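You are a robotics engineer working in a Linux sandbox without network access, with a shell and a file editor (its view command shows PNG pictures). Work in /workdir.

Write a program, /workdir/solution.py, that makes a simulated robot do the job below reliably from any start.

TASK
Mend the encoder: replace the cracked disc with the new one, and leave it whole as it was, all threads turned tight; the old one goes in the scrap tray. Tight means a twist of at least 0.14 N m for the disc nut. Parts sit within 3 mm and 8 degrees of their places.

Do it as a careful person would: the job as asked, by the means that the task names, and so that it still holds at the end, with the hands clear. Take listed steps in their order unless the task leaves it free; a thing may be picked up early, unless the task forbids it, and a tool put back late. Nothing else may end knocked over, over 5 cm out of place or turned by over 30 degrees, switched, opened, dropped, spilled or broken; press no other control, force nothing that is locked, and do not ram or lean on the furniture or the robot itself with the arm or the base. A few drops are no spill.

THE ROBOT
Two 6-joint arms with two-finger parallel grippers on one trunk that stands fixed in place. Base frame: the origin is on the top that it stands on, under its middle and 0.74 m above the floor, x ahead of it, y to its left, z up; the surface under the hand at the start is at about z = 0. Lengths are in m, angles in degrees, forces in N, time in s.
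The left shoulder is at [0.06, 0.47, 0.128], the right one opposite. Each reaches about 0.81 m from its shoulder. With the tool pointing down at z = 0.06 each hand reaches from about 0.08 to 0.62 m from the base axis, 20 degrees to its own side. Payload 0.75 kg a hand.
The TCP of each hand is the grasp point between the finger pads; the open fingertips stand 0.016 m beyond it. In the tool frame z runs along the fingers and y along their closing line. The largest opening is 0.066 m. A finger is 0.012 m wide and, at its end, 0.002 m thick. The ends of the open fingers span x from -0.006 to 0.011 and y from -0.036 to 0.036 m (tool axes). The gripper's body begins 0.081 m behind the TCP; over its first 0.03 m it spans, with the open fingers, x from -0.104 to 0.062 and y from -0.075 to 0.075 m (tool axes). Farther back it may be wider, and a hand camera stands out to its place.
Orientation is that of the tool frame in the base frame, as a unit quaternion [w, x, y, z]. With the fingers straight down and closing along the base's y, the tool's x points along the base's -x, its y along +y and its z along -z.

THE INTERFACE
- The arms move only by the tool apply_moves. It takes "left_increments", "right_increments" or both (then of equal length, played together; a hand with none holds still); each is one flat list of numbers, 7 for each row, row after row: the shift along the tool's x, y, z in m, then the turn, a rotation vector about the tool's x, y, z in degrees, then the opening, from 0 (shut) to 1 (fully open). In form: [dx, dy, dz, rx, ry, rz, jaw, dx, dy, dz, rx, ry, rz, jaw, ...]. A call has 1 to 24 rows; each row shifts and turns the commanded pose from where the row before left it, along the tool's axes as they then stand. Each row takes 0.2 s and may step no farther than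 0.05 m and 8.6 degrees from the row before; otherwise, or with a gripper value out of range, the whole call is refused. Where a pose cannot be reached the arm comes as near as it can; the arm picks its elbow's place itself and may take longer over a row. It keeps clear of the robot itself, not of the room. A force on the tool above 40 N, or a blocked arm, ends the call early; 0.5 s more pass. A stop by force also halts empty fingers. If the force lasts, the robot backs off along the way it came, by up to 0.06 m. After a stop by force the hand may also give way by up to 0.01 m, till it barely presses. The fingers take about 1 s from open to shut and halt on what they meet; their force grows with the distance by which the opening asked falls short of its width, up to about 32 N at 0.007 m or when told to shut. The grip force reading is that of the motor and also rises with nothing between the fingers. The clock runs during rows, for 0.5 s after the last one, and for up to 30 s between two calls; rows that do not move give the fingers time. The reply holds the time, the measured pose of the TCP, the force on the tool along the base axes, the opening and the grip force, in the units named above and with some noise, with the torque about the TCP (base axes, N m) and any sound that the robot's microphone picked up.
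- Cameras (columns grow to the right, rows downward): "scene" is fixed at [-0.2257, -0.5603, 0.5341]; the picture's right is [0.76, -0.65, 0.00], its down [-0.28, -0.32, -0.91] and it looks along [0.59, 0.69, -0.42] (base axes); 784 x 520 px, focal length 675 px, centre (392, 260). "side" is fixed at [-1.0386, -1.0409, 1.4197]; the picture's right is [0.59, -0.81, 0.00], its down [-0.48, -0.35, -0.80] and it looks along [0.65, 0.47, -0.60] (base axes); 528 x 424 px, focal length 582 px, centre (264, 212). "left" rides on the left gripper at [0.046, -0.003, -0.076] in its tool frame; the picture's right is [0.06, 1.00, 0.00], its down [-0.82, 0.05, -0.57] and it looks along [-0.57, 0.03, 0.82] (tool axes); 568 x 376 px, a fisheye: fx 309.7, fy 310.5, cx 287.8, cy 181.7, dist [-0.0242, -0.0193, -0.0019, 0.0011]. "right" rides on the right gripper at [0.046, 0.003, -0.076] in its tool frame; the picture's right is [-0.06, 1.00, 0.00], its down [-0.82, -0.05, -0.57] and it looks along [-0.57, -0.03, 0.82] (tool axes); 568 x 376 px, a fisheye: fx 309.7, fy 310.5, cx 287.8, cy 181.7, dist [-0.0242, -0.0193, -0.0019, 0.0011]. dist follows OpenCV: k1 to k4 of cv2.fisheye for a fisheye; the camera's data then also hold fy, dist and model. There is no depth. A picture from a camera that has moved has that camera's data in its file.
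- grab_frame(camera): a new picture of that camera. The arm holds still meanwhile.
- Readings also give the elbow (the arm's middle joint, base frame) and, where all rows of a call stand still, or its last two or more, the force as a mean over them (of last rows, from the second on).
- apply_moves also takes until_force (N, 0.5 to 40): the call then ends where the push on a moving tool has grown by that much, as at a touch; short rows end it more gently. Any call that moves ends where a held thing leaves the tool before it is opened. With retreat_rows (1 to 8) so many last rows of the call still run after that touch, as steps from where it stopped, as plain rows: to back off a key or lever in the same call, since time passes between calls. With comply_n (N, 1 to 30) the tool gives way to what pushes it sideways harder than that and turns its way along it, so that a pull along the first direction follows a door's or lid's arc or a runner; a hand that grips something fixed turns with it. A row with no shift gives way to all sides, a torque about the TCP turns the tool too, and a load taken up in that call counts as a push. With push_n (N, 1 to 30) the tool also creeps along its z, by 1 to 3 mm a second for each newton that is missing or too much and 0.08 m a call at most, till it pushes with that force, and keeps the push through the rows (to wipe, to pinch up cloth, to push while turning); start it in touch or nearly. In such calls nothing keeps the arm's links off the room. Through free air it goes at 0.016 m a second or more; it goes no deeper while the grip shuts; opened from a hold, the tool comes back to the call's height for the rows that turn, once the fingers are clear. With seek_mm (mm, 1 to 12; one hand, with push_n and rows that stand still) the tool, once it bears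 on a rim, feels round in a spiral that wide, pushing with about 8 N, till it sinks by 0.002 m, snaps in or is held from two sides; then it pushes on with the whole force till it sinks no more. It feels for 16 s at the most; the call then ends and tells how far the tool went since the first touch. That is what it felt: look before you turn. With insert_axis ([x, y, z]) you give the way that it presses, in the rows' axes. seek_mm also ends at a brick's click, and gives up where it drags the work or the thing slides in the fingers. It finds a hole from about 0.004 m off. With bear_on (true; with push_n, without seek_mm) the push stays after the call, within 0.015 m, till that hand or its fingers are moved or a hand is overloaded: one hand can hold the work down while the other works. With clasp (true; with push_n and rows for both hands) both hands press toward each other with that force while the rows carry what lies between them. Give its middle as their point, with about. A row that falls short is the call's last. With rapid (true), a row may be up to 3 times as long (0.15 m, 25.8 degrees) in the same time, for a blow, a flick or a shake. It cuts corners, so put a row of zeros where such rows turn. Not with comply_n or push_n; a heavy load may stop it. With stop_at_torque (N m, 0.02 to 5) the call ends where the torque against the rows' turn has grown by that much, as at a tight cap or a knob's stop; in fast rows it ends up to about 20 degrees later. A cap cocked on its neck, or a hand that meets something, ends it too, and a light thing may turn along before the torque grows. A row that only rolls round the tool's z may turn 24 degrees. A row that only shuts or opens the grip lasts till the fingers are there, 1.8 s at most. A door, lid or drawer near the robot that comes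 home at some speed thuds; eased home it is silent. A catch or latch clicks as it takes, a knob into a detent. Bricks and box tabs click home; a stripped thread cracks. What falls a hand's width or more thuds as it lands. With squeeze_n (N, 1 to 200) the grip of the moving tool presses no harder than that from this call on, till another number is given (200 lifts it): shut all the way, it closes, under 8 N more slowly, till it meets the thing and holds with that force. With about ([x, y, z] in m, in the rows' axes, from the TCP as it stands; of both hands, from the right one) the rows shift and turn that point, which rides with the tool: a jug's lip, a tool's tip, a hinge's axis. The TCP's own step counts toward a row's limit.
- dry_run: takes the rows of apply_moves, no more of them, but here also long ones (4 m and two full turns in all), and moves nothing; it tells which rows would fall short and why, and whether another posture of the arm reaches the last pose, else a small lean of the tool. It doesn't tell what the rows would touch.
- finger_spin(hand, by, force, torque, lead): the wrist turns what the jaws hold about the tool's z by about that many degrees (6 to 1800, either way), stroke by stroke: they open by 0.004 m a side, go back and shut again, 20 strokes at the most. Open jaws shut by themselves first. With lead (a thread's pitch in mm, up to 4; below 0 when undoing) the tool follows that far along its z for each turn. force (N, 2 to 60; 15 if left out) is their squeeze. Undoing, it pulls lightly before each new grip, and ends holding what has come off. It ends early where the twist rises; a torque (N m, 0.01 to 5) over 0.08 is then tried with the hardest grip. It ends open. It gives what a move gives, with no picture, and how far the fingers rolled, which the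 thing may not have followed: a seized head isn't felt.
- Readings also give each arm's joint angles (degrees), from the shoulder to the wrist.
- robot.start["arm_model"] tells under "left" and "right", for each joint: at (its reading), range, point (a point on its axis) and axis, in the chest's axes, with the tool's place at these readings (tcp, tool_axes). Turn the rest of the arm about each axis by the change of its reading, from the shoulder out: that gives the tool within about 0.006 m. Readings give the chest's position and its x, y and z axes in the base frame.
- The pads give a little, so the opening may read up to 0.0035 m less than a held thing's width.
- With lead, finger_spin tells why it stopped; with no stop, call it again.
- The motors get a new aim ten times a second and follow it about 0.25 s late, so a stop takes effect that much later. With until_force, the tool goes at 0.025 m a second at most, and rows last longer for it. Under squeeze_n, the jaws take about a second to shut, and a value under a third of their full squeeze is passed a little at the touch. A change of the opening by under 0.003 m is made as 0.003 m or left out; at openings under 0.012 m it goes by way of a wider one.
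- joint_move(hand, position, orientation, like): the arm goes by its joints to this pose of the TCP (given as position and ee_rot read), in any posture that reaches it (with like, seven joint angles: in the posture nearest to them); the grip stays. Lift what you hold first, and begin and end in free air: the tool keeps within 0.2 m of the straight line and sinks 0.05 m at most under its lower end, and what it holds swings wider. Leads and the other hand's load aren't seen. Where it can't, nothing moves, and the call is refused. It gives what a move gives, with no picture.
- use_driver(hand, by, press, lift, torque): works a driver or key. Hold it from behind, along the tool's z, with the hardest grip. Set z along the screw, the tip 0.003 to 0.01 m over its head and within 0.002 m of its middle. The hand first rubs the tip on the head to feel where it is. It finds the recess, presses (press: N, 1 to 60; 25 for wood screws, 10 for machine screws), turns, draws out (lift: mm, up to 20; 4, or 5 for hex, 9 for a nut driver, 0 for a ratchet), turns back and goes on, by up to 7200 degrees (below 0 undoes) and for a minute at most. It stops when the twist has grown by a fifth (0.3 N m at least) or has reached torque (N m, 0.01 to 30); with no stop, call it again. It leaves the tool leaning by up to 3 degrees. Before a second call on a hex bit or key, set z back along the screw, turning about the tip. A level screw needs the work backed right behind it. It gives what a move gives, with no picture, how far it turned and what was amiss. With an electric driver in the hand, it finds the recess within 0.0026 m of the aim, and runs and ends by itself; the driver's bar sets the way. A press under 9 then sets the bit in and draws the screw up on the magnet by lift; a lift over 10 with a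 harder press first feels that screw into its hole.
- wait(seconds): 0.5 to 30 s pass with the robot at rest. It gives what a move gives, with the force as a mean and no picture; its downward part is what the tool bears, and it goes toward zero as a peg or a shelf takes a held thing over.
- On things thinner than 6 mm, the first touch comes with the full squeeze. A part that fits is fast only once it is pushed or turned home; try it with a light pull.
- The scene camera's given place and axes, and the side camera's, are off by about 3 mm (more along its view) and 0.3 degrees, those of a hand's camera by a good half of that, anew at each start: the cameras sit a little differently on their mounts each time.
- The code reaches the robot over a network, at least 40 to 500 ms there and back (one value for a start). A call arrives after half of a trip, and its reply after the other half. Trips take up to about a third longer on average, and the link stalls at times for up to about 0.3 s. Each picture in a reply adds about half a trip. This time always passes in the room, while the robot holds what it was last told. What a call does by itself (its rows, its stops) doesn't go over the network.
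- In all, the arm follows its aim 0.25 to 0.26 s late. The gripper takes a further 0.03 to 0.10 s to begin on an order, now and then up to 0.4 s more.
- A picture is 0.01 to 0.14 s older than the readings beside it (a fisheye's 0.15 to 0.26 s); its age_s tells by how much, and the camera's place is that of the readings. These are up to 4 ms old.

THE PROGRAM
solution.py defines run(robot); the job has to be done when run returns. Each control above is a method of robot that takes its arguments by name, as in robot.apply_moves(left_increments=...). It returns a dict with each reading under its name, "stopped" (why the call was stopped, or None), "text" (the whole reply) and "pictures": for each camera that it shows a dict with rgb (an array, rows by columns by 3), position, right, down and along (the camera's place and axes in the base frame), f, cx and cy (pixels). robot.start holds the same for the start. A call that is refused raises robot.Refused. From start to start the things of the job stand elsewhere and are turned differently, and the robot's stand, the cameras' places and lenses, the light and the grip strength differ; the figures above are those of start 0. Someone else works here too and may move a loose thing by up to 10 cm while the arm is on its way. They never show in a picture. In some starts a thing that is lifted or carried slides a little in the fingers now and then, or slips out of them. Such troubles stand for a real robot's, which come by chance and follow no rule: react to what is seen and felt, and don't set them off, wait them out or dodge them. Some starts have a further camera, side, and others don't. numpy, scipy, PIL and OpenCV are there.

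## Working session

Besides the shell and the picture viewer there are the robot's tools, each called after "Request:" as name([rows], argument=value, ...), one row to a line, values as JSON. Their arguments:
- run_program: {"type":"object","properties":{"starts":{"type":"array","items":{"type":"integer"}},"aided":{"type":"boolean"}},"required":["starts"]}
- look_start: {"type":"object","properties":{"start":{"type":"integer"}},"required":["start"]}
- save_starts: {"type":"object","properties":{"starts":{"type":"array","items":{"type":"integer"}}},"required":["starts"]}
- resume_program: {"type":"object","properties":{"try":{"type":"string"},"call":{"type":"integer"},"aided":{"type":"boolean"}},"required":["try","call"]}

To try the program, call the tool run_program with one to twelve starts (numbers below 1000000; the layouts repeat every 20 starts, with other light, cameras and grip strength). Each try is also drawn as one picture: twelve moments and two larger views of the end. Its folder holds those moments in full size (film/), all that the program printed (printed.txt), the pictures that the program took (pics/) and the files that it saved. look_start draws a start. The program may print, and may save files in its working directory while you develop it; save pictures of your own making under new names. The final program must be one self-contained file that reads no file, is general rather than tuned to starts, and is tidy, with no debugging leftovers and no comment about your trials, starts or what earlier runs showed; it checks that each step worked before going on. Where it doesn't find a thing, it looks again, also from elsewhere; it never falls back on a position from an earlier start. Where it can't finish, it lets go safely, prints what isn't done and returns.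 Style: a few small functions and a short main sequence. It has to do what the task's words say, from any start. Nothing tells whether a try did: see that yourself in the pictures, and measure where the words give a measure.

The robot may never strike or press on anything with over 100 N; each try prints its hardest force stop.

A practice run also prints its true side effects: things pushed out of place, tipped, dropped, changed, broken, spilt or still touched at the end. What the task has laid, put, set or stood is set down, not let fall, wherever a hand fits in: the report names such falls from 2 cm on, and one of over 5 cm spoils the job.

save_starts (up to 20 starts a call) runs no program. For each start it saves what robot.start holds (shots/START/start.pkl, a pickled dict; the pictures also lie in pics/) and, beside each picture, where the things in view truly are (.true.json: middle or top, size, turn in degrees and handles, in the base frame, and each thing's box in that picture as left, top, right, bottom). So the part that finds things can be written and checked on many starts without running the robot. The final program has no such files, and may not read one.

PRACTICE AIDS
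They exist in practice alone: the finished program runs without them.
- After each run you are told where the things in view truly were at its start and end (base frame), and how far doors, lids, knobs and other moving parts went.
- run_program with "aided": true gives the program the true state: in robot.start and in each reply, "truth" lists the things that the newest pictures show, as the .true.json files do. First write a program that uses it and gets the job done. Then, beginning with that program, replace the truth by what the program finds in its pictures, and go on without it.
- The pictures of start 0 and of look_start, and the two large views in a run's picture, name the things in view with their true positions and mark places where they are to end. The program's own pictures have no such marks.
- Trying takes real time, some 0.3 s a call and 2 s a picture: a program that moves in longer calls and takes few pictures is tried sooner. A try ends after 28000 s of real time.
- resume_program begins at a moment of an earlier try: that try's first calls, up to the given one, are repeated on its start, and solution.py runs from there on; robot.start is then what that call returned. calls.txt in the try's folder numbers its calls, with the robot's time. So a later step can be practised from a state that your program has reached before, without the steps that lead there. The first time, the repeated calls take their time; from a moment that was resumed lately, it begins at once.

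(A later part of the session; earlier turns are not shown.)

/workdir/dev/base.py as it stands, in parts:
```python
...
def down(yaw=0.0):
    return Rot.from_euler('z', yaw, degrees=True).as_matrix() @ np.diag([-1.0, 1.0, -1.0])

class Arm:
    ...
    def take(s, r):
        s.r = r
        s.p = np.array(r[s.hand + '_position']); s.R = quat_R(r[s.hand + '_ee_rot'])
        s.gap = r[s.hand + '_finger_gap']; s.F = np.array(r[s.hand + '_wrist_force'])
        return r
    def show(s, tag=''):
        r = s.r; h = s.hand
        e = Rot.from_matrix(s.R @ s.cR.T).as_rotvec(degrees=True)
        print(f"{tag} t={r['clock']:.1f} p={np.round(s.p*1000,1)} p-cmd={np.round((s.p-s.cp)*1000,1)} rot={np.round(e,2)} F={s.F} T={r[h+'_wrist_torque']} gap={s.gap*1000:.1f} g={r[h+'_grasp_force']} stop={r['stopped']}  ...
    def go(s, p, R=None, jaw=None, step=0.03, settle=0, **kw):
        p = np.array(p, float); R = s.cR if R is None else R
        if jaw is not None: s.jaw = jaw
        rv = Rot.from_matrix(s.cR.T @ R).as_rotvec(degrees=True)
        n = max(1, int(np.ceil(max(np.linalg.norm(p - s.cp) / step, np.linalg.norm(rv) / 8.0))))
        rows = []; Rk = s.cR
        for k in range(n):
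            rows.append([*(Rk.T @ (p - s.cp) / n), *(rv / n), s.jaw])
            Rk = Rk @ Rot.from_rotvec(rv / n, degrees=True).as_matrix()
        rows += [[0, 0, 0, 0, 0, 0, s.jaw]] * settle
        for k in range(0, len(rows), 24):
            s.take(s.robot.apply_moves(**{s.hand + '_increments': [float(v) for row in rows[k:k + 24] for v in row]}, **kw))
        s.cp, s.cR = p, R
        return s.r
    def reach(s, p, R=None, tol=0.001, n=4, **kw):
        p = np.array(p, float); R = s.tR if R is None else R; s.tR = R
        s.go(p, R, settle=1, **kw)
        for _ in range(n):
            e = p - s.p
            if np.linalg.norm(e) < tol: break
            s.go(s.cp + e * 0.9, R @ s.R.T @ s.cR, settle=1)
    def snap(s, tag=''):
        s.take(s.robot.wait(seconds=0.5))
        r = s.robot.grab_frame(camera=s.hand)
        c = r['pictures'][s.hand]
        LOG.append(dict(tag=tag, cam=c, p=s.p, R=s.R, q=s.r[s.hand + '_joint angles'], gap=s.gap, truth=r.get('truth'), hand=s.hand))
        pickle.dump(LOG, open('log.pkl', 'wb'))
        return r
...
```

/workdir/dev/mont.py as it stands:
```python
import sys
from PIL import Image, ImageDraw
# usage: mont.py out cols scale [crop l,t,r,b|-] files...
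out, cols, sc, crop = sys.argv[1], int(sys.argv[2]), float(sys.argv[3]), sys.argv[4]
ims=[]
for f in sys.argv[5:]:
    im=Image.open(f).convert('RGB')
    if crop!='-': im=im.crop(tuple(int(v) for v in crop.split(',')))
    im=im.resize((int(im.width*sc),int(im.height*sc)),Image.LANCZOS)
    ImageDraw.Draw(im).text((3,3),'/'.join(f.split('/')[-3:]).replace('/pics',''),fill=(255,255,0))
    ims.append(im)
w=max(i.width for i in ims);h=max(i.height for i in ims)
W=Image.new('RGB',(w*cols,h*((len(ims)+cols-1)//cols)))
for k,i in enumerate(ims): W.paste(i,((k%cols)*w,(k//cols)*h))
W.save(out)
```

View /tmp/a.png

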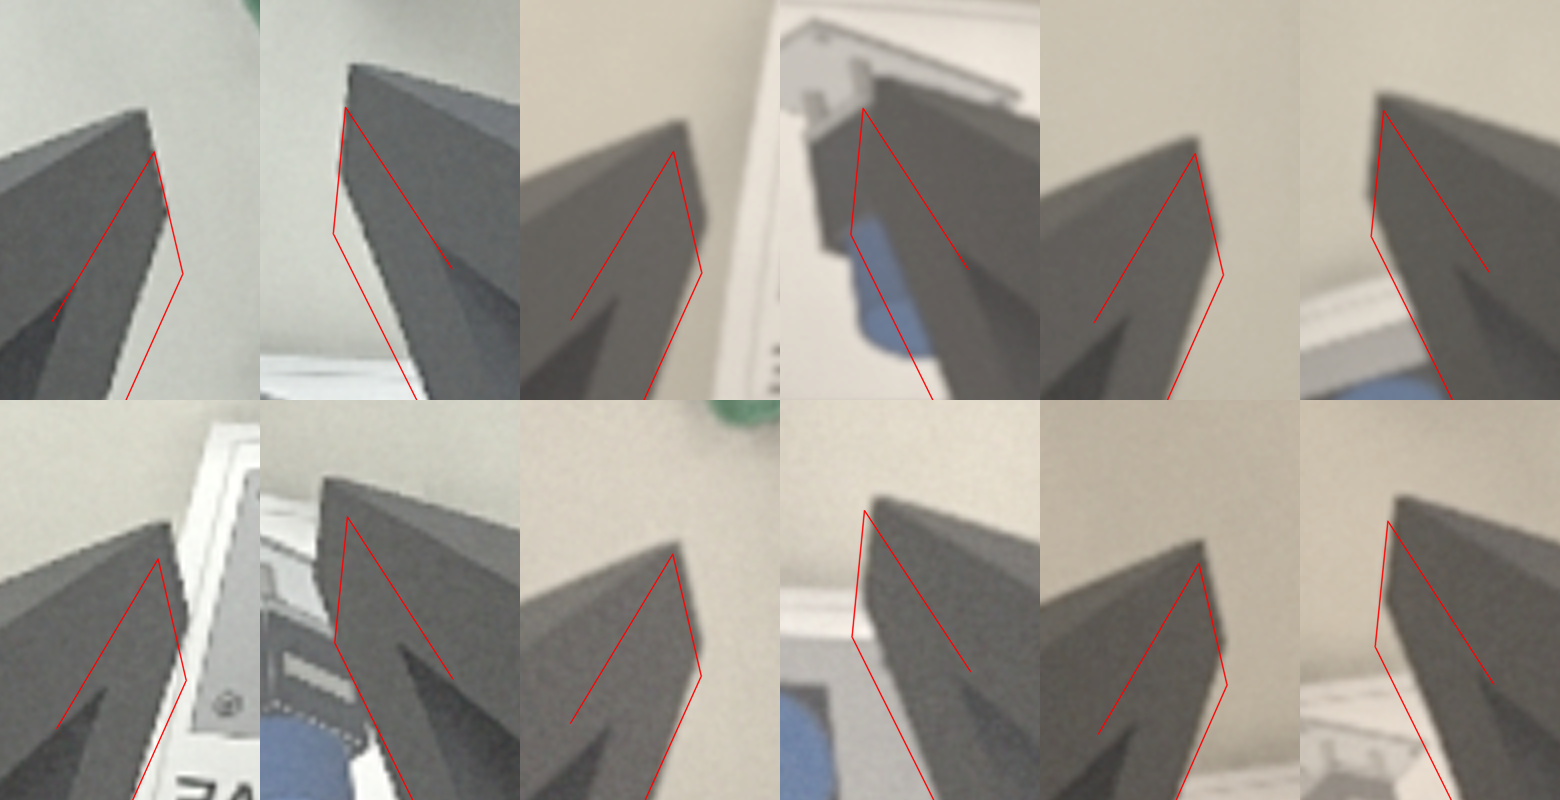

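```bash
cd /workdir/dev; grep -n grab ../runs/006_start0/calls.txt | tr '\n' ';'; cat >> base.py <<'EOF'
def said(r): return ' | '.join(r['text'].split('chest axes')[1].split('\n')[1:])
def brief(r, *names):
    print('   ', [(t['name'], t['centre'], t['yaw'], t['tilt']) for t in r.get('truth') or [] if t['name'] in names])
EOF
cat > e5.py <<'EOF'
def run(robot):
    a = Arm(robot, 'right'); a.jaw=0.6
    V=Rot.from_rotvec([-1.4,-3.6,1.4],degrees=True).as_matrix()@down()
    a.reach([0.2774,-0.0662,0.17], V); a.show('hover'); a.snap('hover')
    a.reach([0.2774,-0.0662,0.1435], V, step=0.006); a.show('at'); r=a.snap('at nut'); brief(r,'disc nut','cracked disc')
    for k in range(3):
        r=a.take(robot.finger_spin(hand='right', by=-720, force=25, lead=-1.0)); a.show('spin'); print(said(r))
        r=a.snap('spun'); brief(r,'disc nut','cracked disc')
        if a.gap<0.025: break
EOF
cat base.py kin.py e5.py > ../solution.py
```

```text
3:3 2.9 s grab_frame;6:6 5.5 s grab_frame;9:9 9.0 s grab_frame;12:12 14.0 s grab_frame;18:18 20.4 s grab_frame;25:25 27.4 s grab_frame;28:28 29.9 s grab_frame;38:38 41.6 s grab_frame;39:39 41.7 s grab_frame;45:45 48.4 s grab_frame;48:48 51.8 s grab_frame;52:52 55.3 s grab_frame;56:56 59.2 s grab_frame;63:63 65.7 s grab_frame;70:70 71.7 s grab_frame;73:73 74.0 s grab_frame;74:74 74.2 s grab_frame;77:77 76.9 s grab_frame;
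```

Request:
resume_program(try="006_start0", call=62, aided=true)

```text
start 0: the program ran to its end; ended at 281 s after 18 calls; force stops 0; side effects: none; picture: runs/007_start0/film.png
truly, at the start (base frame, m): new disc middle [0.305, -0.232, 0.011], turned -68.0 degrees; encoder cover middle [0.275, -0.07, 0.123], turned -90.0 degrees; scrap top [0.285, 0.16, 0.004], turned -90.0 degrees; spares tray middle [0.305, -0.232, 0.01], turned -68.0 degrees; scrap tray middle [0.285, 0.16, 0.01], turned -90.0 degrees; leaflet middle [0.575, -0.102, 0.133], turned -97.0 degrees
truly, at the end (base frame, m): new disc middle [0.305, -0.232, 0.011], turned -68.0 degrees; disc nut middle [0.275, -0.07, 0.137], turned -70.0 degrees; encoder cover middle [0.158, -0.176, 0.023], turned -90.0 degrees; cracked disc middle [0.275, -0.07, 0.12], turned -90.0 degrees; scrap top [0.285, 0.16, 0.004], turned -90.0 degrees; spares tray middle [0.305, -0.232, 0.01], turned -68.0 degrees; scrap tray middle [0.285, 0.16, 0.01], turned -90.0 degrees; leaflet middle [0.575, -0.102, 0.133], turned -97.0 degrees
hover t=70.1 p=[276.9 -66.4 170.1] p-cmd=[ 0.2 -4.3 -2.8] rot=[-0.69 -0.18 -0.35] F=[-2.6 -6.5 -2.4] T=[-0.12, 0.0, -0.02] gap=38.6 g=0.1 stop=None pics=[]
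at t=73.0 p=[277.2 -66.3 144.1] p-cmd=[-0.2 -0.1  0.6] rot=[ 0.38 -0.41 -0.12] F=[1.1 1.7 2.9] T=[-0.17, 0.11, -0.01] gap=38.6 g=0.0 stop=None pics=[]
    [('disc nut', [0.275, -0.07, 0.134], -90.0, 0), ('cracked disc', [0.275, -0.07, 0.12], -90.0, 0)]
spin t=150.4 p=[278.5 -65.3 145.6] p-cmd=[1.1 0.9 2.1] rot=[   9.53   -4.49 -152.03] F=[1.9 4.2 2.7] T=[-0.16, 0.01, 0.03] gap=53.0 g=0.1 stop=None pics=[]
fingers rolled: -571.0 | strokes: 7
    [('disc nut', [0.275, -0.07, 0.136], 113.0, 0), ('cracked disc', [0.275, -0.07, 0.12], -90.0, 0)]
spin t=216.1 p=[278.4 -65.6 146.4] p-cmd=[1.  0.6 2.9] rot=[   8.91   -4.08 -143.09] F=[3.4 4.6 2.8] T=[-0.14, 0.03, -0.01] gap=53.0 g=0.0 stop=None pics=[]
fingers rolled: -310.0 | strokes: 5
    [('disc nut', [0.275, -0.07, 0.136], 61.0, 0), ('cracked disc', [0.275, -0.07, 0.12], -90.0, 0)]
spin t=280.0 p=[278.6 -65.6 146. ] p-cmd=[1.2 0.6 2.5] rot=[   8.82   -4.05 -145.02] F=[2.1 4.6 1.7] T=[-0.14, 0.04, -0.03] gap=53.4 g=0.0 stop=None pics=[]
fingers rolled: -232.0 | strokes: 5
    [('disc nut', [0.275, -0.07, 0.137], -70.0, 0), ('cracked disc', [0.275, -0.07, 0.12], -90.0, 0)]
```

```bash
cd /workdir/dev; tail -5 ../runs/007_start0/calls.txt; cat > e6.py <<'EOF'
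def run(robot):
    a = Arm(robot, 'right'); print(a.r['right_joint angles'], a.r['text'].split('right_elbow')[1][:120])
    for k in range(5):
        r=a.take(robot.finger_spin(hand='right', by=-1800, force=15, lead=-1.0)); a.show('spin'); print(said(r), a.r['right_joint angles'])
        r=a.snap('spun'); brief(r,'disc nut','cracked disc')
        if a.gap<0.025: break
    robot.grab_frame(camera='scene')
EOF
cat base.py kin.py e6.py > ../solution.py; cd ..; python3 dev/mont.py /tmp/a.png 2 1.3 - $(ls runs/007_start0/pics/*_right.png | tail -4 | head -2)  runs/007_start0/film/0[79]*
```

```text
76 217.1 s wait
77 217.2 s grab_frame
78 280.0 s finger_spin
79 281.1 s wait
80 281.2 s grab_frame
```

View /tmp/a.png

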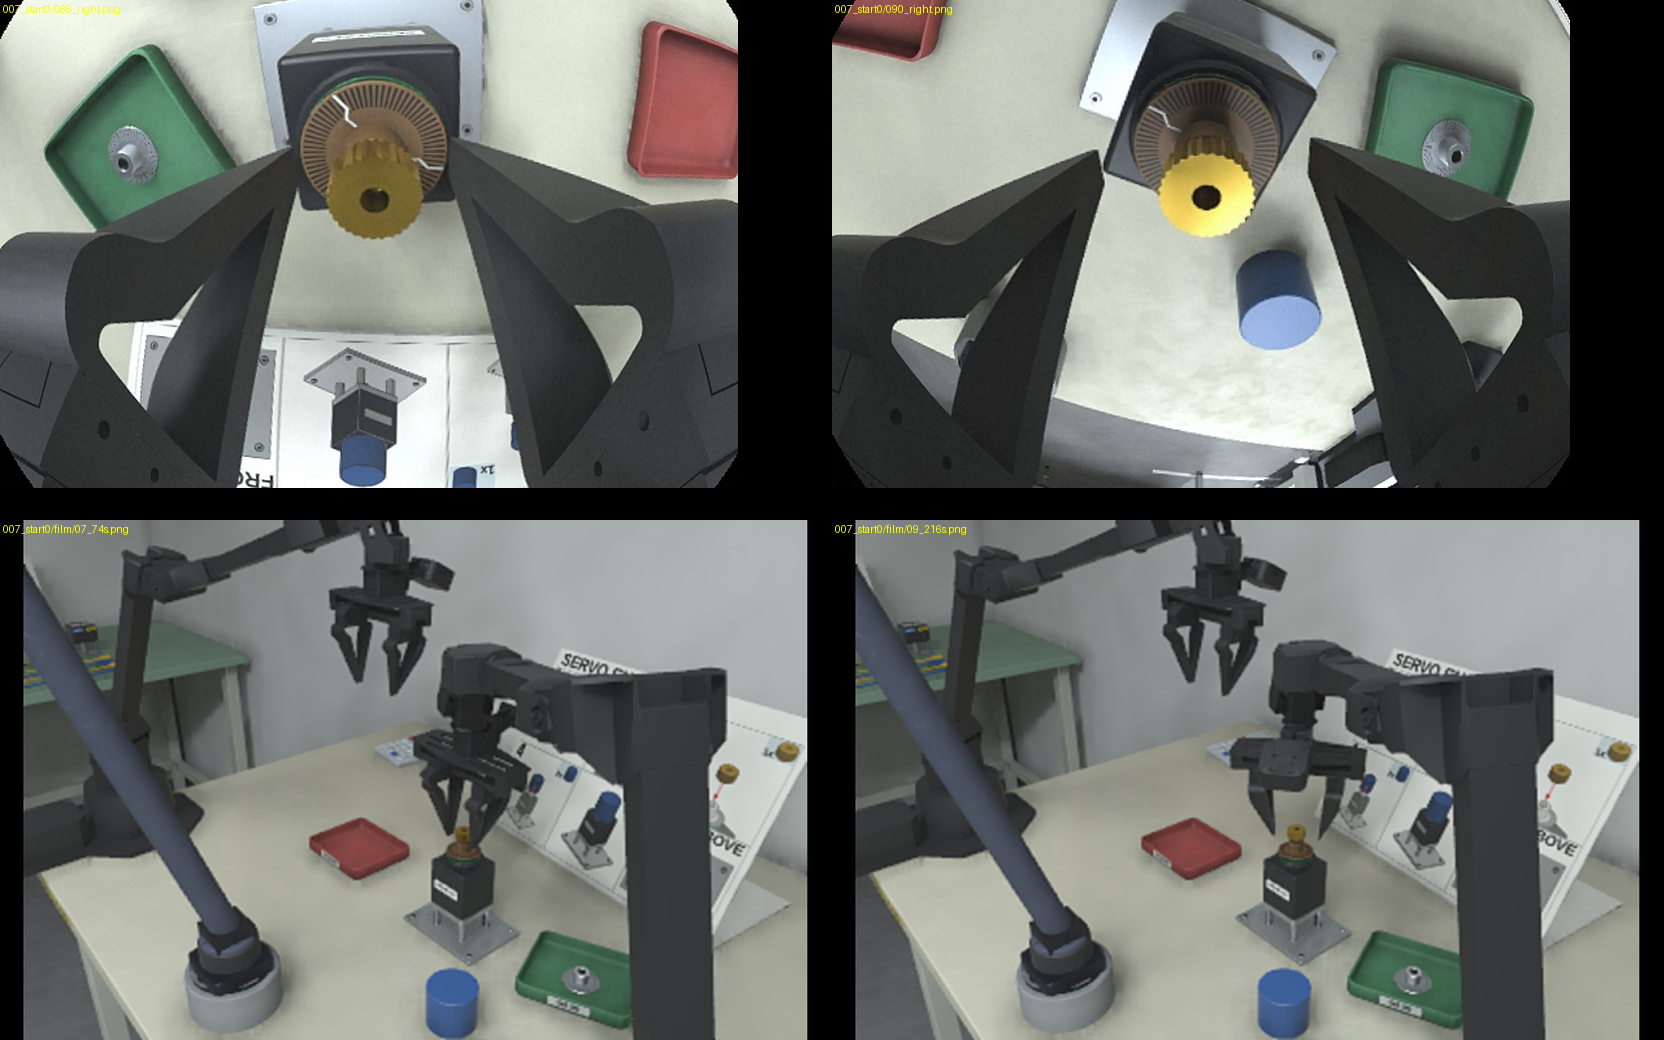

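Request:
resume_program(try="007_start0", call=79, aided=true)

```text
start 0: the program ran to its end; ended at 694 s after 16 calls; force stops 0; side effects: none; picture: runs/008_start0/film.png
truly, at the start (base frame, m): new disc middle [0.305, -0.232, 0.011], turned -68.0 degrees; encoder cover middle [0.275, -0.07, 0.123], turned -90.0 degrees; scrap top [0.285, 0.16, 0.004], turned -90.0 degrees; spares tray middle [0.305, -0.232, 0.01], turned -68.0 degrees; scrap tray middle [0.285, 0.16, 0.01], turned -90.0 degrees; leaflet middle [0.575, -0.102, 0.133], turned -97.0 degrees
truly, at the end (base frame, m): new disc middle [0.305, -0.232, 0.011], turned -68.0 degrees; disc nut middle [0.275, -0.07, 0.139], turned 75.0 degrees; encoder cover middle [0.158, -0.176, 0.023], turned -90.0 degrees; cracked disc middle [0.275, -0.07, 0.12], turned -83.0 degrees; scrap top [0.285, 0.16, 0.004], turned -90.0 degrees; spares tray middle [0.305, -0.232, 0.01], turned -68.0 degrees; scrap tray middle [0.285, 0.16, 0.01], turned -90.0 degrees; leaflet middle [0.575, -0.102, 0.133], turned -97.0 degrees
[63.3, 20.9, 0.0, 77.1, -4.0, 82.1, -152.2] : [0.1329, -0.3239, 0.387]
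chest position: [-0.0001, -0.0, 0.128]
chest axes: [[1.0, 0.0, 0.0], [0.0, 1.0, 0.0], [0.0, 0
spin t=350.1 p=[278.9 -65.9 145.5] p-cmd=[ 0.4 -0.2 -0.3] rot=[-0.22  0.11  2.38] F=[0.7 1.7 0. ] T=[0.15, -0.05, 0.05] gap=52.6 g=0.0 stop=None pics=[]
fingers rolled: -720.0 | strokes: 5 [63.3, 21.0, 0.0, 77.1, -4.1, 82.1, -154.6]
    [('disc nut', [0.275, -0.07, 0.139], -69.0, 0), ('cracked disc', [0.275, -0.07, 0.12], -90.0, 0)]
spin t=432.1 p=[278.7 -65.8 147. ] p-cmd=[ 0.2 -0.1  1.2] rot=[-0.5  -0.12 11.28] F=[2.5 3.8 2.4] T=[-0.13, 0.04, 0.02] gap=65.9 g=0.1 stop=None pics=[]
fingers rolled: -492.0 | strokes: 4 [63.4, 20.6, 0.0, 77.5, -4.3, 81.6, -163.4]
    [('disc nut', [0.275, -0.07, 0.139], 60.0, 0), ('cracked disc', [0.275, -0.07, 0.12], -90.0, 0)]
spin t=529.3 p=[281.1 -64.2 142.6] p-cmd=[ 2.6  1.5 -3.2] rot=[ 0.13 -1.34  7.1 ] F=[1.9 3.4 0.9] T=[-0.16, 0.01, 0.01] gap=65.9 g=0.0 stop=None pics=[]
fingers rolled: -614.0 | strokes: 5 [63.6, 20.7, 0.0, 78.2, -5.2, 80.0, -158.7]
    [('disc nut', [0.275, -0.07, 0.139], -39.0, 0), ('cracked disc', [0.275, -0.07, 0.12], -90.0, 0)]
spin t=601.8 p=[279.1 -65.4 125.2] p-cmd=[  0.6   0.3 -20.6] rot=[-1.15 -1.37 18.51] F=[2.1 2.6 1.3] T=[-0.13, 0.12, 0.0] gap=65.9 g=0.0 stop=None pics=[]
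fingers rolled: -111.0 | strokes: 3 [64.0, 20.9, 0.0, 81.2, -5.7, 76.9, -169.4]
    [('disc nut', [0.275, -0.07, 0.139], 75.0, 0), ('cracked disc', [0.275, -0.07, 0.12], -88.0, 0)]
spin t=692.4 p=[280.6 -68.5 123.7] p-cmd=[  2.1  -2.8 -22.1] rot=[  5.49  -3.28 -71.94] F=[-1.3 -3.1  0. ] T=[0.14, -0.05, 0.03] gap=65.9 g=0.0 stop=None pics=[]
fingers rolled: -396.0 | strokes: 5 [63.4, 20.8, 0.0, 81.6, -5.1, 77.0, -79.4]
    [('disc nut', [0.275, -0.07, 0.139], 75.0, 0), ('cracked disc', [0.275, -0.07, 0.12], -83.0, 0)]
```

```bash
cd /workdir/dev; sed -n 79,84p ../runs/008_start0/calls.txt; cat >> base.py <<'EOF'
def roll(a, deg, jaw, dz=0, **kw):
    n=int(np.ceil(abs(deg)/24))
    a.take(a.robot.apply_moves(**{a.hand+'_increments':[0,0,dz/n,0,0,deg/n,jaw]*n}, **kw)); a.jaw=jaw
    a.cR=a.cR@Rot.from_euler('z',deg,degrees=True).as_matrix()
EOF
cat > e7.py <<'EOF'
def run(robot):
    a = Arm(robot, 'right'); N=('disc nut','cracked disc')
    V=Rot.from_rotvec([-1.4,-3.6,1.4],degrees=True).as_matrix()@down()
    roll(a,216,0.6); a.show('rolled')
    a.reach([0.2774,-0.0662,0.148], V, step=0.006); a.show('at')
    a.go(a.cp,jaw=0,squeeze_n=20); a.show('shut'); r=a.snap('nut held'); brief(r,*N)
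    for k in range(4):
        a.go(a.cp+[0,0,0.007], step=0.004); a.show('up'); print(said(a.r))
    r=a.snap('nut up'); brief(r,*N)
    a.go(a.cp+[0,0,0.04]); a.go([0.2,-0.1,0.2]); a.go([0.17,-0.09,0.2])
    a.reach([0.17,-0.09,0.035]); a.show('low'); r=a.snap('nut low'); brief(r,*N)
    a.go(a.cp-[0,0,0.035], step=0.005, until_force=4); a.show('touch'); r=a.snap('touch'); brief(r,*N)
    a.cp=a.p.copy(); a.go(a.cp, jaw=0.6); a.go(a.cp+[0,0,0.06]); r=a.snap('nut parked'); brief(r,*N)
    a.go([0.17,-0.09,0.2]); a.go([0.24,-0.066,0.19], V, settle=1); a.snap('v')
    a.reach([0.2774,-0.0662,0.165], V); a.snap('v')
    a.reach([0.2774,-0.0662,0.132], V, step=0.006); a.show('at'); a.snap('at hub')
    a.go(a.cp,jaw=0,squeeze_n=20); a.show('shut'); r=a.snap('hub held'); brief(r,*N)
    for k in range(6):
        a.go(a.cp+[0,0,0.007], step=0.004); a.show('up'); print(said(a.r))
    r=a.snap('disc up'); brief(r,*N)
    a.go(a.cp+[0,0,0.02]); a.snap('disc up')
    a.go(a.cp+[0.035,0,0]); a.snap('disc beyond'); robot.grab_frame(camera='scene')
EOF
cat base.py kin.py e7.py > ../solution.py
```

```text
79 281.1 s wait
80 350.1 s finger_spin
81 351.2 s wait
82 351.3 s grab_frame
83 432.1 s finger_spin
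84 433.2 s wait
```

Request:
resume_program(try="008_start0", call=81, aided=true)

```text
start 0: the program ran to its end; ended at 414 s after 66 calls; force stops 2, the hardest at 40 N; side effects: en nut is still touched; picture: runs/009_start0/film.png
truly, at the start (base frame, m): new disc middle [0.305, -0.232, 0.011], turned -68.0 degrees; encoder cover middle [0.275, -0.07, 0.123], turned -90.0 degrees; scrap top [0.285, 0.16, 0.004], turned -90.0 degrees; spares tray middle [0.305, -0.232, 0.01], turned -68.0 degrees; scrap tray middle [0.285, 0.16, 0.01], turned -90.0 degrees; leaflet middle [0.575, -0.102, 0.133], turned -97.0 degrees
truly, at the end (base frame, m): new disc middle [0.305, -0.232, 0.011], turned -68.0 degrees; disc nut middle [0.275, -0.07, 0.139], turned -42.0 degrees; encoder cover middle [0.158, -0.176, 0.023], turned -90.0 degrees; cracked disc middle [0.275, -0.07, 0.12], turned -76.0 degrees; scrap top [0.285, 0.16, 0.004], turned -90.0 degrees; spares tray middle [0.305, -0.232, 0.01], turned -68.0 degrees; scrap tray middle [0.285, 0.16, 0.01], turned -90.0 degrees; leaflet middle [0.575, -0.102, 0.133], turned -97.0 degrees
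  [('disc nut', [0.275, -0.07, 0.139], -35.0, 0), ('cracked disc', [0.275, -0.07, 0.12], -90.0, 0)]
touch t=375.9 p=[169.7 -95.5  21.9] p-cmd=[  4.6 -12.2   8.7] rot=[-2.57  1.34 -8.93] F=[-1.  -0.7 -0.3] T=[0.16, -0.07, -0.01] gap=0.0 g=0.1 stop=stopped in row 3 (right hand): the force on the tool changed by as much as was asked; the commanded pose now lies on the row's line, as far along as the tool got pics=[]
    [('disc nut', [0.275, -0.07, 0.139], -53.0, 0), ('cracked disc', [0.275, -0.07, 0.12], -90.0, 0)]
    [('disc nut', [0.275, -0.07, 0.139], -53.0, 0), ('cracked disc', [0.275, -0.07, 0.12], -90.0, 0)]
at t=397.3 p=[277.8 -67.1 129.2] p-cmd=[ 16.5 -14.3  -8.3] rot=[-3.38  1.1  -9.31] F=[ 2.8 -2.8  0.4] T=[0.16, -0.13, 0.03] gap=40.6 g=1.0 stop=None pics=[]
shut t=400.4 p=[272.2 -65.9 130.1] p-cmd=[ 10.9 -13.1  -7.4] rot=[-3.54  1.54 -9.08] F=[ 2.2 -0.2  4.5] T=[-0.1, 0.1, -0.09] gap=16.4 g=17.3 stop=None pics=[]
    [('disc nut', [0.275, -0.07, 0.139], -47.0, 0), ('cracked disc', [0.275, -0.07, 0.12], -76.0, 0)]
up t=402.6 p=[272.2 -65.9 130.2] p-cmd=[ 10.9 -13.1 -14.3] rot=[-3.66  1.53 -9.08] F=[ -1.3  -6.9 -15. ] T=[0.16, 0.02, 0.02] gap=16.4 g=18.0 stop=None pics=[]

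up t=403.5 p=[271.7 -66.3 131.6] p-cmd=[ 10.4 -13.5 -19.9] rot=[-4.37  1.7  -9.11] F=[ -1.5  -7.4 -22.7] T=[0.22, 0.01, 0.01] gap=16.8 g=18.4 stop=None pics=[]

up t=404.5 p=[271.7 -66.4 132.4] p-cmd=[ 10.4 -13.6 -26.1] rot=[-5.23  2.19 -8.91] F=[ -1.7  -8.3 -27.4] T=[-0.08, -0.06, 0.06] gap=16.8 g=19.0 stop=None pics=[]

up t=405.5 p=[271.7 -66.5 132.7] p-cmd=[ 10.4 -13.7 -32.8] rot=[-6.19  2.56 -8.83] F=[ -2.7  -8.4 -34.6] T=[-0.19, -0.09, 0.02] gap=16.8 g=18.9 stop=None pics=[]

up t=406.6 p=[271.2 -66.3 134.9] p-cmd=[  9.9 -13.5 -37.6] rot=[-6.43  2.65 -8.83] F=[1.3 5.1 9.7] T=[-0.18, 0.02, -0.03] gap=17.5 g=20.2 stop=stopped in row 2 (right hand): the force on the tool passed its limit at 40 N (the readings are from after the stop); the commanded pose is now the measured one pics=[]
stops so far: 1, the hardest at 40 N | stopped in row 2 (right hand): the force on the tool passed its limit at 40 N (the readings are from after the stop); the commanded pose is now the measured one
up t=407.6 p=[271.3 -66.3 135. ] p-cmd=[ 10.  -13.5 -44.5] rot=[-6.54  2.64 -8.84] F=[ -2.4  -6.  -12.7] T=[0.18, -0.11, -0.01] gap=17.2 g=20.5 stop=None pics=[]
stops so far: 1, the hardest at 40 N
    [('disc nut', [0.275, -0.07, 0.139], -45.0, 0), ('cracked disc', [0.275, -0.07, 0.12], -76.0, 0)]
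```

```bash
cd /workdir; head -16 runs/009_start0/printed.txt | cut -c1-260;  python3 dev/mont.py /tmp/a.png 4 1.6 170,0,410,230 $(ls runs/009_start0/pics/*_right.png | head -12)
```

```text
rolled t=353.6 p=[277.9 -66.4 145.4] p-cmd=[-0.9 -0.4 -0.1] rot=[-0.19  0.23  0.89] F=[-1.  -1.  -1.3] T=[0.19, -0.02, 0.03] gap=40.6 g=0.0 stop=None pics=[]
at t=356.5 p=[277.5 -66.2 147.2] p-cmd=[  0.1   0.5 -10. ] rot=[-1.2   0.58  0.11] F=[3.2 8.3 0. ] T=[0.06, 0.04, -0.01] gap=40.6 g=0.0 stop=None pics=[]
shut t=358.1 p=[277.6 -66.1 147.3] p-cmd=[ 0.2  0.5 -9.9] rot=[-1.08  0.59  0.11] F=[5.  9.8 0.1] T=[-0.2, 0.1, 0.01] gap=20.7 g=18.6 stop=None pics=[]
    [('disc nut', [0.275, -0.07, 0.139], -69.0, 0), ('cracked disc', [0.275, -0.07, 0.12], -90.0, 0)]
up t=360.2 p=[276.7 -66.3 149.8] p-cmd=[ -0.7   0.4 -14.4] rot=[-1.32  0.58  0.22] F=[ -0.8  -2.  -13.4] T=[0.2, -0.11, 0.04] gap=20.7 g=18.9 stop=None pics=[]

up t=361.2 p=[275.9 -65.9 154.8] p-cmd=[ -1.5   0.8 -16.4] rot=[-1.43  0.7   0.22] F=[ -1.    0.1 -13. ] T=[0.22, -0.13, 0.03] gap=20.7 g=18.6 stop=None pics=[]

up t=362.1 p=[275.6 -66.1 161.3] p-cmd=[ -1.8   0.5 -16.9] rot=[-1.55  0.81  0.21] F=[-1.9  0.8  2.8] T=[-0.48, -0.28, 0.01] gap=20.3 g=13.6 stop=None pics=[]

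up t=363.3 p=[276.6 -66.8 168.9] p-cmd=[ -0.8  -0.1 -16.3] rot=[-1.43  0.81  0.22] F=[-1.3 -3.7 -2.1] T=[0.11, -0.09, 0.02] gap=0.0 g=0.0 stop=stopped in row 1 (right hand): the held thing left the tool; the commanded pose is now the measured one pics=[]
stopped in row 1 (right hand): the held thing left the tool; the commanded pose is now the measured one
    [('disc nut', [0.275, -0.07, 0.139], -69.0, 0), ('cracked disc', [0.275, -0.07, 0.12], -90.0, 0)]
low t=373.6 p=[175.  -97.   22.3] p-cmd=[  9.9 -13.7 -25.9] rot=[-3.02  1.31 -8.95] F=[  7.  -10.9  -4.1] T=[2.37, 0.6, -1.96] gap=0.0 g=0.1 stop=None pics=[]
    [('disc nut', [0.275, -0.07, 0.139], -35.0, 0), ('cracked disc', [0.275, -0.07, 0.12], -90.0, 0)]
touch t=375.9 p=[169.7 -95.5  21.9] p-cmd=[  4.6 -12.2   8.7] rot=[-2.57  1.34 -8.93] F=[-1.  -0.7 -0.3] T=[0.16, -0.07, -0.01] gap=0.0 g=0.1 stop=stopped in row 3 (right hand): the force on the tool changed by as much as was asked; the commanded pose now lies
```

View /tmp/a.png

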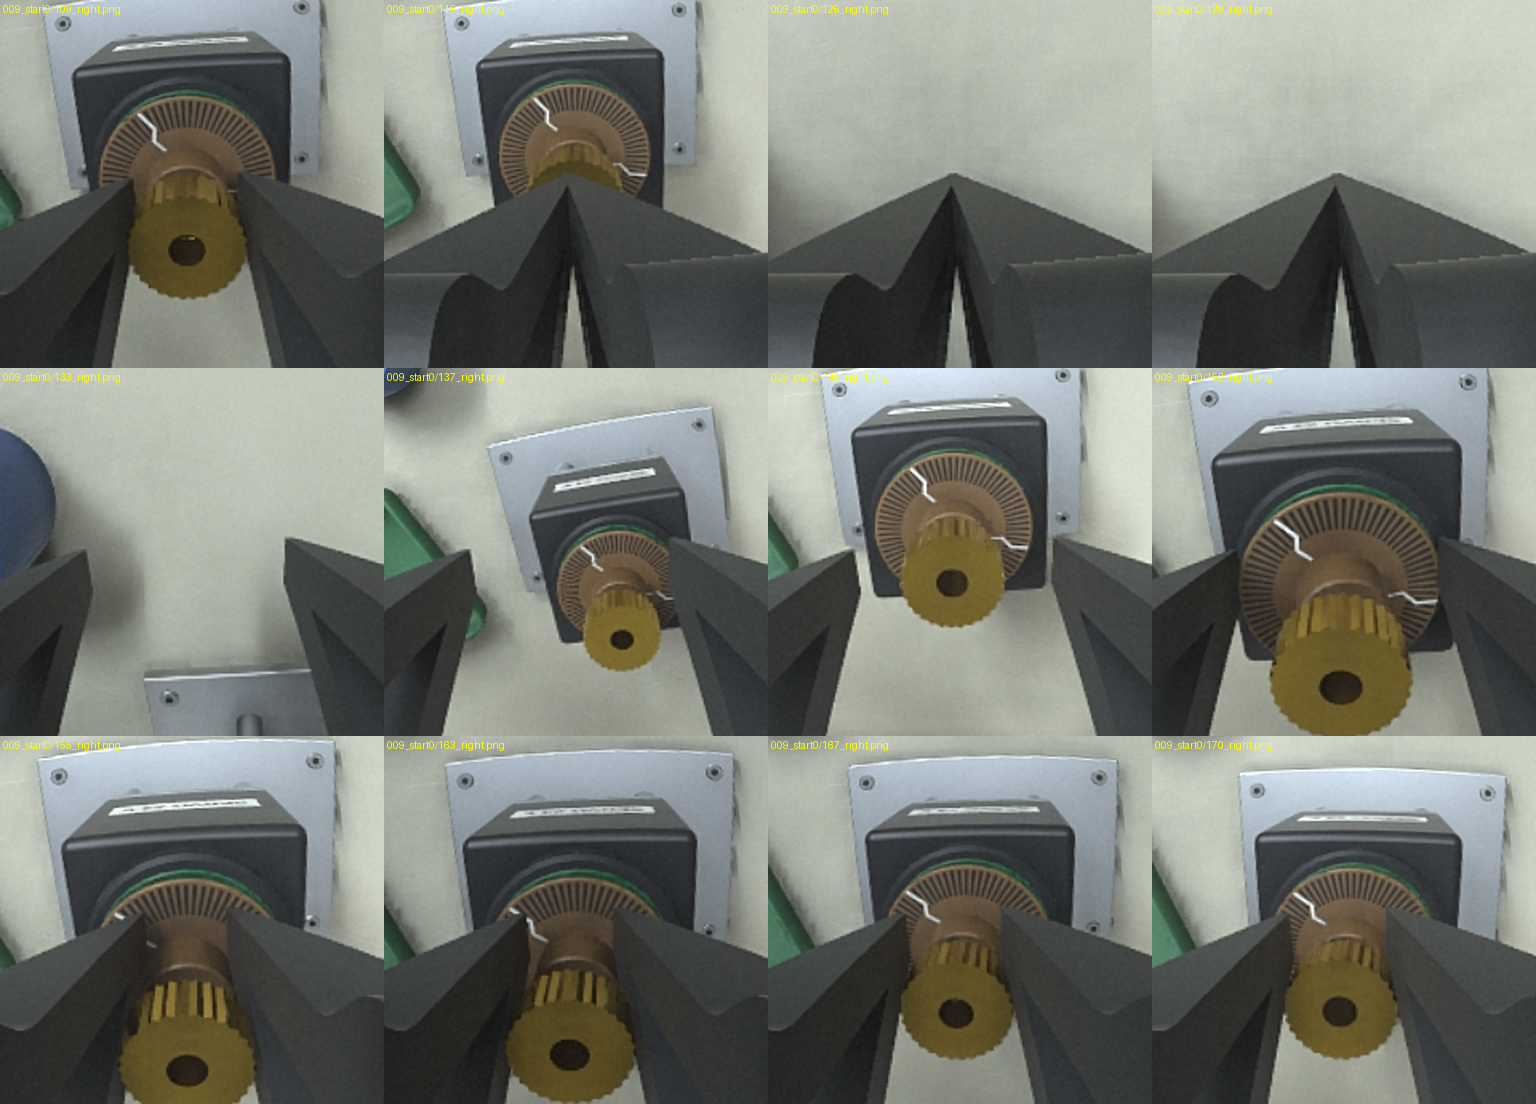

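```bash
cd /workdir/dev; python3 - <<'EOF'
s=open('base.py').read()
s=s.replace("""        s.cp, s.cR = p, R
        return s.r""","""        s.cp, s.cR = p, R
        if s.r['stopped']: s.cp = s.p.copy(); s.cR = s.R.copy() if 'measured one' in s.r['stopped'] else R
        return s.r""")
s=s.replace("stop={r['stopped']} pics={list(r.get('pictures',{}))}","{(r['stopped'] or '')[:70]}")
open('base.py','w').write(s)
EOF
cat > e7.py <<'EOF'
def run(robot):
    a = Arm(robot, 'right'); N=('disc nut','cracked disc')
    V=Rot.from_rotvec([-1.4,-3.6,1.4],degrees=True).as_matrix()@down()
    roll(a,225,0.6); a.show('rolled')
    a.reach([0.2774,-0.0662,0.148], V, step=0.006); a.show('at')
    for t in range(4):
        a.go(a.cp,jaw=0,squeeze_n=32); a.show('shut'); brief(a.r,*N)
        z=a.p[2]
        for k in range(4):
            a.go(a.cp+[0,0,0.004], step=0.004); a.show('up'); print(said(a.r))
            if a.F[2]<-11: break
        r=a.snap('nut up'); brief(r,*N)
        if a.F[2]>-9: break
        roll(a,-120,0); a.show('turned'); print(said(a.r))
        r=a.snap('nut up'); brief(r,*N)
        if a.F[2]>-9: break
        roll(a,-100,0); a.show('turned'); print(said(a.r))
        r=a.snap('nut up'); brief(r,*N)
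        return
EOF
cat base.py kin.py e7.py > ../solution.py
```

```text
(no output)
```

Request:
resume_program(try="008_start0", call=84, aided=true)

```text
start 0: the program ran to its end; ended at 447 s after 13 calls; force stops 0; side effects: en nut is still touched; picture: runs/010_start0/film.png
truly, at the start (base frame, m): new disc middle [0.305, -0.232, 0.011], turned -68.0 degrees; encoder cover middle [0.275, -0.07, 0.123], turned -90.0 degrees; scrap top [0.285, 0.16, 0.004], turned -90.0 degrees; spares tray middle [0.305, -0.232, 0.01], turned -68.0 degrees; scrap tray middle [0.285, 0.16, 0.01], turned -90.0 degrees; leaflet middle [0.575, -0.102, 0.133], turned -97.0 degrees
truly, at the end (base frame, m): new disc middle [0.305, -0.232, 0.011], turned -68.0 degrees; disc nut middle [0.275, -0.07, 0.153], turned 59.0 degrees; encoder cover middle [0.158, -0.176, 0.023], turned -90.0 degrees; cracked disc middle [0.275, -0.07, 0.12], turned -90.0 degrees; scrap top [0.285, 0.16, 0.004], turned -90.0 degrees; spares tray middle [0.305, -0.232, 0.01], turned -68.0 degrees; scrap tray middle [0.285, 0.16, 0.01], turned -90.0 degrees; leaflet middle [0.575, -0.102, 0.133], turned -97.0 degrees
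rolled t=435.8 p=[278.5 -66.7 146.6] p-cmd=[-0.4 -0.8 -0.1] rot=[-0.26  0.05  0.76] F=[-1.  -1.6 -1.5] T=[0.19, -0.03, 0.04] gap=39.0 g=0.0 
at t=440.6 p=[277.1 -67.5 147.3] p-cmd=[-1.8 -1.  -8. ] rot=[-1.37  0.67 -0.17] F=[-1.3 -2.5 -3.8] T=[0.16, -0.04, 0.03] gap=39.0 g=0.0 
shut t=441.8 p=[277.4 -66.4 147.6] p-cmd=[-1.5  0.1 -7.7] rot=[-1.04  0.44  0.07] F=[ 2.2  4.3 -0.1] T=[-0.11, 0.07, -0.04] gap=20.7 g=31.8 
    [('disc nut', [0.275, -0.07, 0.14], 58.0, 0), ('cracked disc', [0.275, -0.07, 0.12], -90.0, 0)]
up t=442.8 p=[277.4 -66.7 148.8] p-cmd=[ -1.5  -0.2 -10.5] rot=[-1.15  0.44  0.18] F=[ 0.   1.6 -4.1] T=[0.17, -0.04, 0.02] gap=20.7 g=31.3 

up t=443.8 p=[276.9 -67.2 152.6] p-cmd=[ -2.   -0.7 -10.7] rot=[-1.5   0.67  0.05] F=[-0.2 -0.3 -3.9] T=[0.16, -0.01, -0.01] gap=20.7 g=31.3 

up t=444.7 p=[277.3 -66.5 157.5] p-cmd=[-1.6 -0.  -9.8] rot=[-1.38  0.55  0.06] F=[-0.8 -1.9 -4.6] T=[0.13, -0.05, 0.0] gap=20.7 g=32.1 

up t=445.7 p=[277.6 -66.2 160.6] p-cmd=[ -1.3   0.3 -10.7] rot=[-1.38  0.55  0.06] F=[-0.9 -1.8 -3.8] T=[0.18, -0.05, -0.08] gap=20.7 g=32.1 

    [('disc nut', [0.275, -0.07, 0.153], 59.0, 0), ('cracked disc', [0.275, -0.07, 0.12], -90.0, 0)]
```

```bash
cd /workdir/dev; tail -2 ../runs/010_start0/calls.txt; cat > e8.py <<'EOF'
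def run(robot):
    a = Arm(robot, 'right'); N=('disc nut','cracked disc'); a.jaw=0
    V=Rot.from_rotvec([-1.4,-3.6,1.4],degrees=True).as_matrix()@down(); a.tR=V
    a.go(a.cp+[0,0,0.015]); a.snap('nut up')
    a.go(a.cp+[0,0,0.03]); a.go([0.15,-0.27,0.2], V)
    a.reach([0.15,-0.27,0.035]); a.show('low'); r=a.snap('nut low'); brief(r,*N)
    a.go(a.cp-[0,0,0.035], step=0.005, until_force=4); a.show('touch'); r=a.snap('touch'); brief(r,*N)
    a.go(a.cp, jaw=0.6); a.go(a.cp+[0,0,0.04]); r=a.snap('nut parked'); brief(r,*N)
    a.go([0.15,-0.27,0.2]); a.go([0.24,-0.066,0.19], V, settle=1); a.snap('v')
    a.reach([0.2774,-0.0662,0.16], V); a.snap('v')
    a.reach([0.2774,-0.0662,0.132], V, step=0.006); a.show('at'); a.snap('at hub')
    a.go(a.cp,jaw=0,squeeze_n=20); a.show('shut'); r=a.snap('hub held'); brief(r,*N)
    for k in range(5):
        a.go(a.cp+[0,0,0.008], step=0.004); a.show('up'); print(said(a.r))
    r=a.snap('disc up'); brief(r,*N)
    a.go(a.cp+[0,0,0.02]); a.snap('disc up')
    a.go(a.cp+[0.035,0,0]); a.snap('disc beyond')
    a.go([0.26,-0.14,0.18]); a.snap('disc aside');  robot.grab_frame(camera='scene')
EOF
cat base.py kin.py e8.py > ../solution.py
```

```text
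96 446.8 s wait
97 446.8 s grab_frame
```

Request:
resume_program(try="010_start0", call=96, aided=true)

```text
start 0: the program ran to its end; ended at 495 s after 52 calls; force stops 0; side effects: en disc old is still touched; picture: runs/011_start0/film.png
truly, at the start (base frame, m): new disc middle [0.305, -0.232, 0.011], turned -68.0 degrees; encoder cover middle [0.275, -0.07, 0.123], turned -90.0 degrees; scrap top [0.285, 0.16, 0.004], turned -90.0 degrees; spares tray middle [0.305, -0.232, 0.01], turned -68.0 degrees; scrap tray middle [0.285, 0.16, 0.01], turned -90.0 degrees; leaflet middle [0.575, -0.102, 0.133], turned -97.0 degrees
truly, at the end (base frame, m): new disc middle [0.305, -0.232, 0.011], turned -68.0 degrees; disc nut middle [0.148, -0.273, 0.007], turned 56.0 degrees; encoder cover middle [0.158, -0.176, 0.023], turned -90.0 degrees; cracked disc middle [0.254, -0.15, 0.167], turned -86.0 degrees; scrap top [0.285, 0.16, 0.004], turned -90.0 degrees; spares tray middle [0.305, -0.232, 0.01], turned -68.0 degrees; scrap tray middle [0.285, 0.16, 0.01], turned -90.0 degrees; leaflet middle [0.575, -0.102, 0.133], turned -97.0 degrees
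low t=455.8 p=[ 150.3 -270.    34.6] p-cmd=[2.8 5.9 8.8] rot=[ 2.62 -1.08 -0.09] F=[-1.3  1.3  1.1] T=[0.12, -0.13, 0.02] gap=20.7 g=32.4 
    [('disc nut', [0.147, -0.275, 0.025], 57.0, 1), ('cracked disc', [0.275, -0.07, 0.12], -90.0, 0)]
touch t=458.9 p=[ 150.8 -267.6   16.7] p-cmd=[0. 0. 0.] rot=[ 2.73 -1.08  0.02] F=[ 0.4 -2.1  4.3] T=[0.24, 0.08, 0.0] gap=20.7 g=32.3 stopped in row 7 (right hand): the force on the tool changed by as muc
    [('disc nut', [0.148, -0.273, 0.008], 56.0, 1), ('cracked disc', [0.275, -0.07, 0.12], -90.0, 0)]
    [('disc nut', [0.148, -0.273, 0.007], 56.0, 0), ('cracked disc', [0.275, -0.07, 0.12], -90.0, 0)]
at t=477.3 p=[277.  -65.8 132.8] p-cmd=[-3.3 -7.  11.7] rot=[ 2.51 -0.81  0.21] F=[-2.8 -6.8 -1. ] T=[0.02, 0.05, -0.02] gap=39.8 g=0.0 
shut t=480.0 p=[278.1 -65.5 132.7] p-cmd=[-2.2 -6.7 11.6] rot=[ 2.63 -0.93  0.1 ] F=[-1.3 -2.   4. ] T=[-0.04, -0.01, -0.01] gap=17.2 g=18.1 
    [('disc nut', [0.148, -0.273, 0.007], 56.0, 0), ('cracked disc', [0.275, -0.07, 0.12], -87.0, 0)]
up t=482.2 p=[277.5 -66.3 135. ] p-cmd=[-2.8 -7.5  5.9] rot=[ 2.29 -0.71 -0.03] F=[-2.7 -5.8 -3.1] T=[0.16, -0.1, 0.0] gap=17.2 g=18.8 

up t=483.4 p=[277.8 -66.3 140.6] p-cmd=[-2.5 -7.5  3.5] rot=[ 2.17 -0.6  -0.15] F=[-1.5 -4.4 -3.3] T=[0.14, -0.04, 0.03] gap=17.2 g=18.4 

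up t=484.5 p=[277.6 -66.4 148.2] p-cmd=[-2.7 -7.6  3.1] rot=[ 1.71 -0.37 -0.05] F=[-2.9 -4.3 -3.2] T=[0.12, -0.08, 0.03] gap=17.2 g=18.9 

up t=485.7 p=[277.4 -67.1 153. ] p-cmd=[-2.9 -8.3 -0.1] rot=[ 1.37 -0.26 -0.18] F=[-1.8 -3.7 -5. ] T=[0.12, -0.1, 0.0] gap=17.2 g=18.7 

up t=486.9 p=[277.6 -66.5 160.9] p-cmd=[-2.7 -7.7 -0.2] rot=[ 1.25 -0.15 -0.18] F=[-1.7 -3.1 -4.5] T=[0.11, -0.11, 0.01] gap=17.2 g=18.4 

    [('disc nut', [0.148, -0.273, 0.007], 56.0, 0), ('cracked disc', [0.274, -0.07, 0.149], -86.0, 2)]
```

```bash
cd /workdir; python3 dev/mont.py /tmp/a.png 4 1.6 170,0,410,230 $(ls runs/011_start0/pics/*_right.png | head -12); python3 dev/mont.py /tmp/b.png 2 2 - $(ls runs/011_start0/pics/*_right.png | tail -1); ls runs/011_start0/pics/*png | tr '\n' ' '
```

```text
runs/011_start0/pics/124_right.png runs/011_start0/pics/132_right.png runs/011_start0/pics/135_right.png runs/011_start0/pics/139_right.png runs/011_start0/pics/143_right.png runs/011_start0/pics/148_right.png runs/011_start0/pics/154_right.png runs/011_start0/pics/158_right.png runs/011_start0/pics/165_right.png runs/011_start0/pics/168_right.png runs/011_start0/pics/171_right.png runs/011_start0/pics/174_right.png runs/011_start0/pics/175_scene.png 
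```

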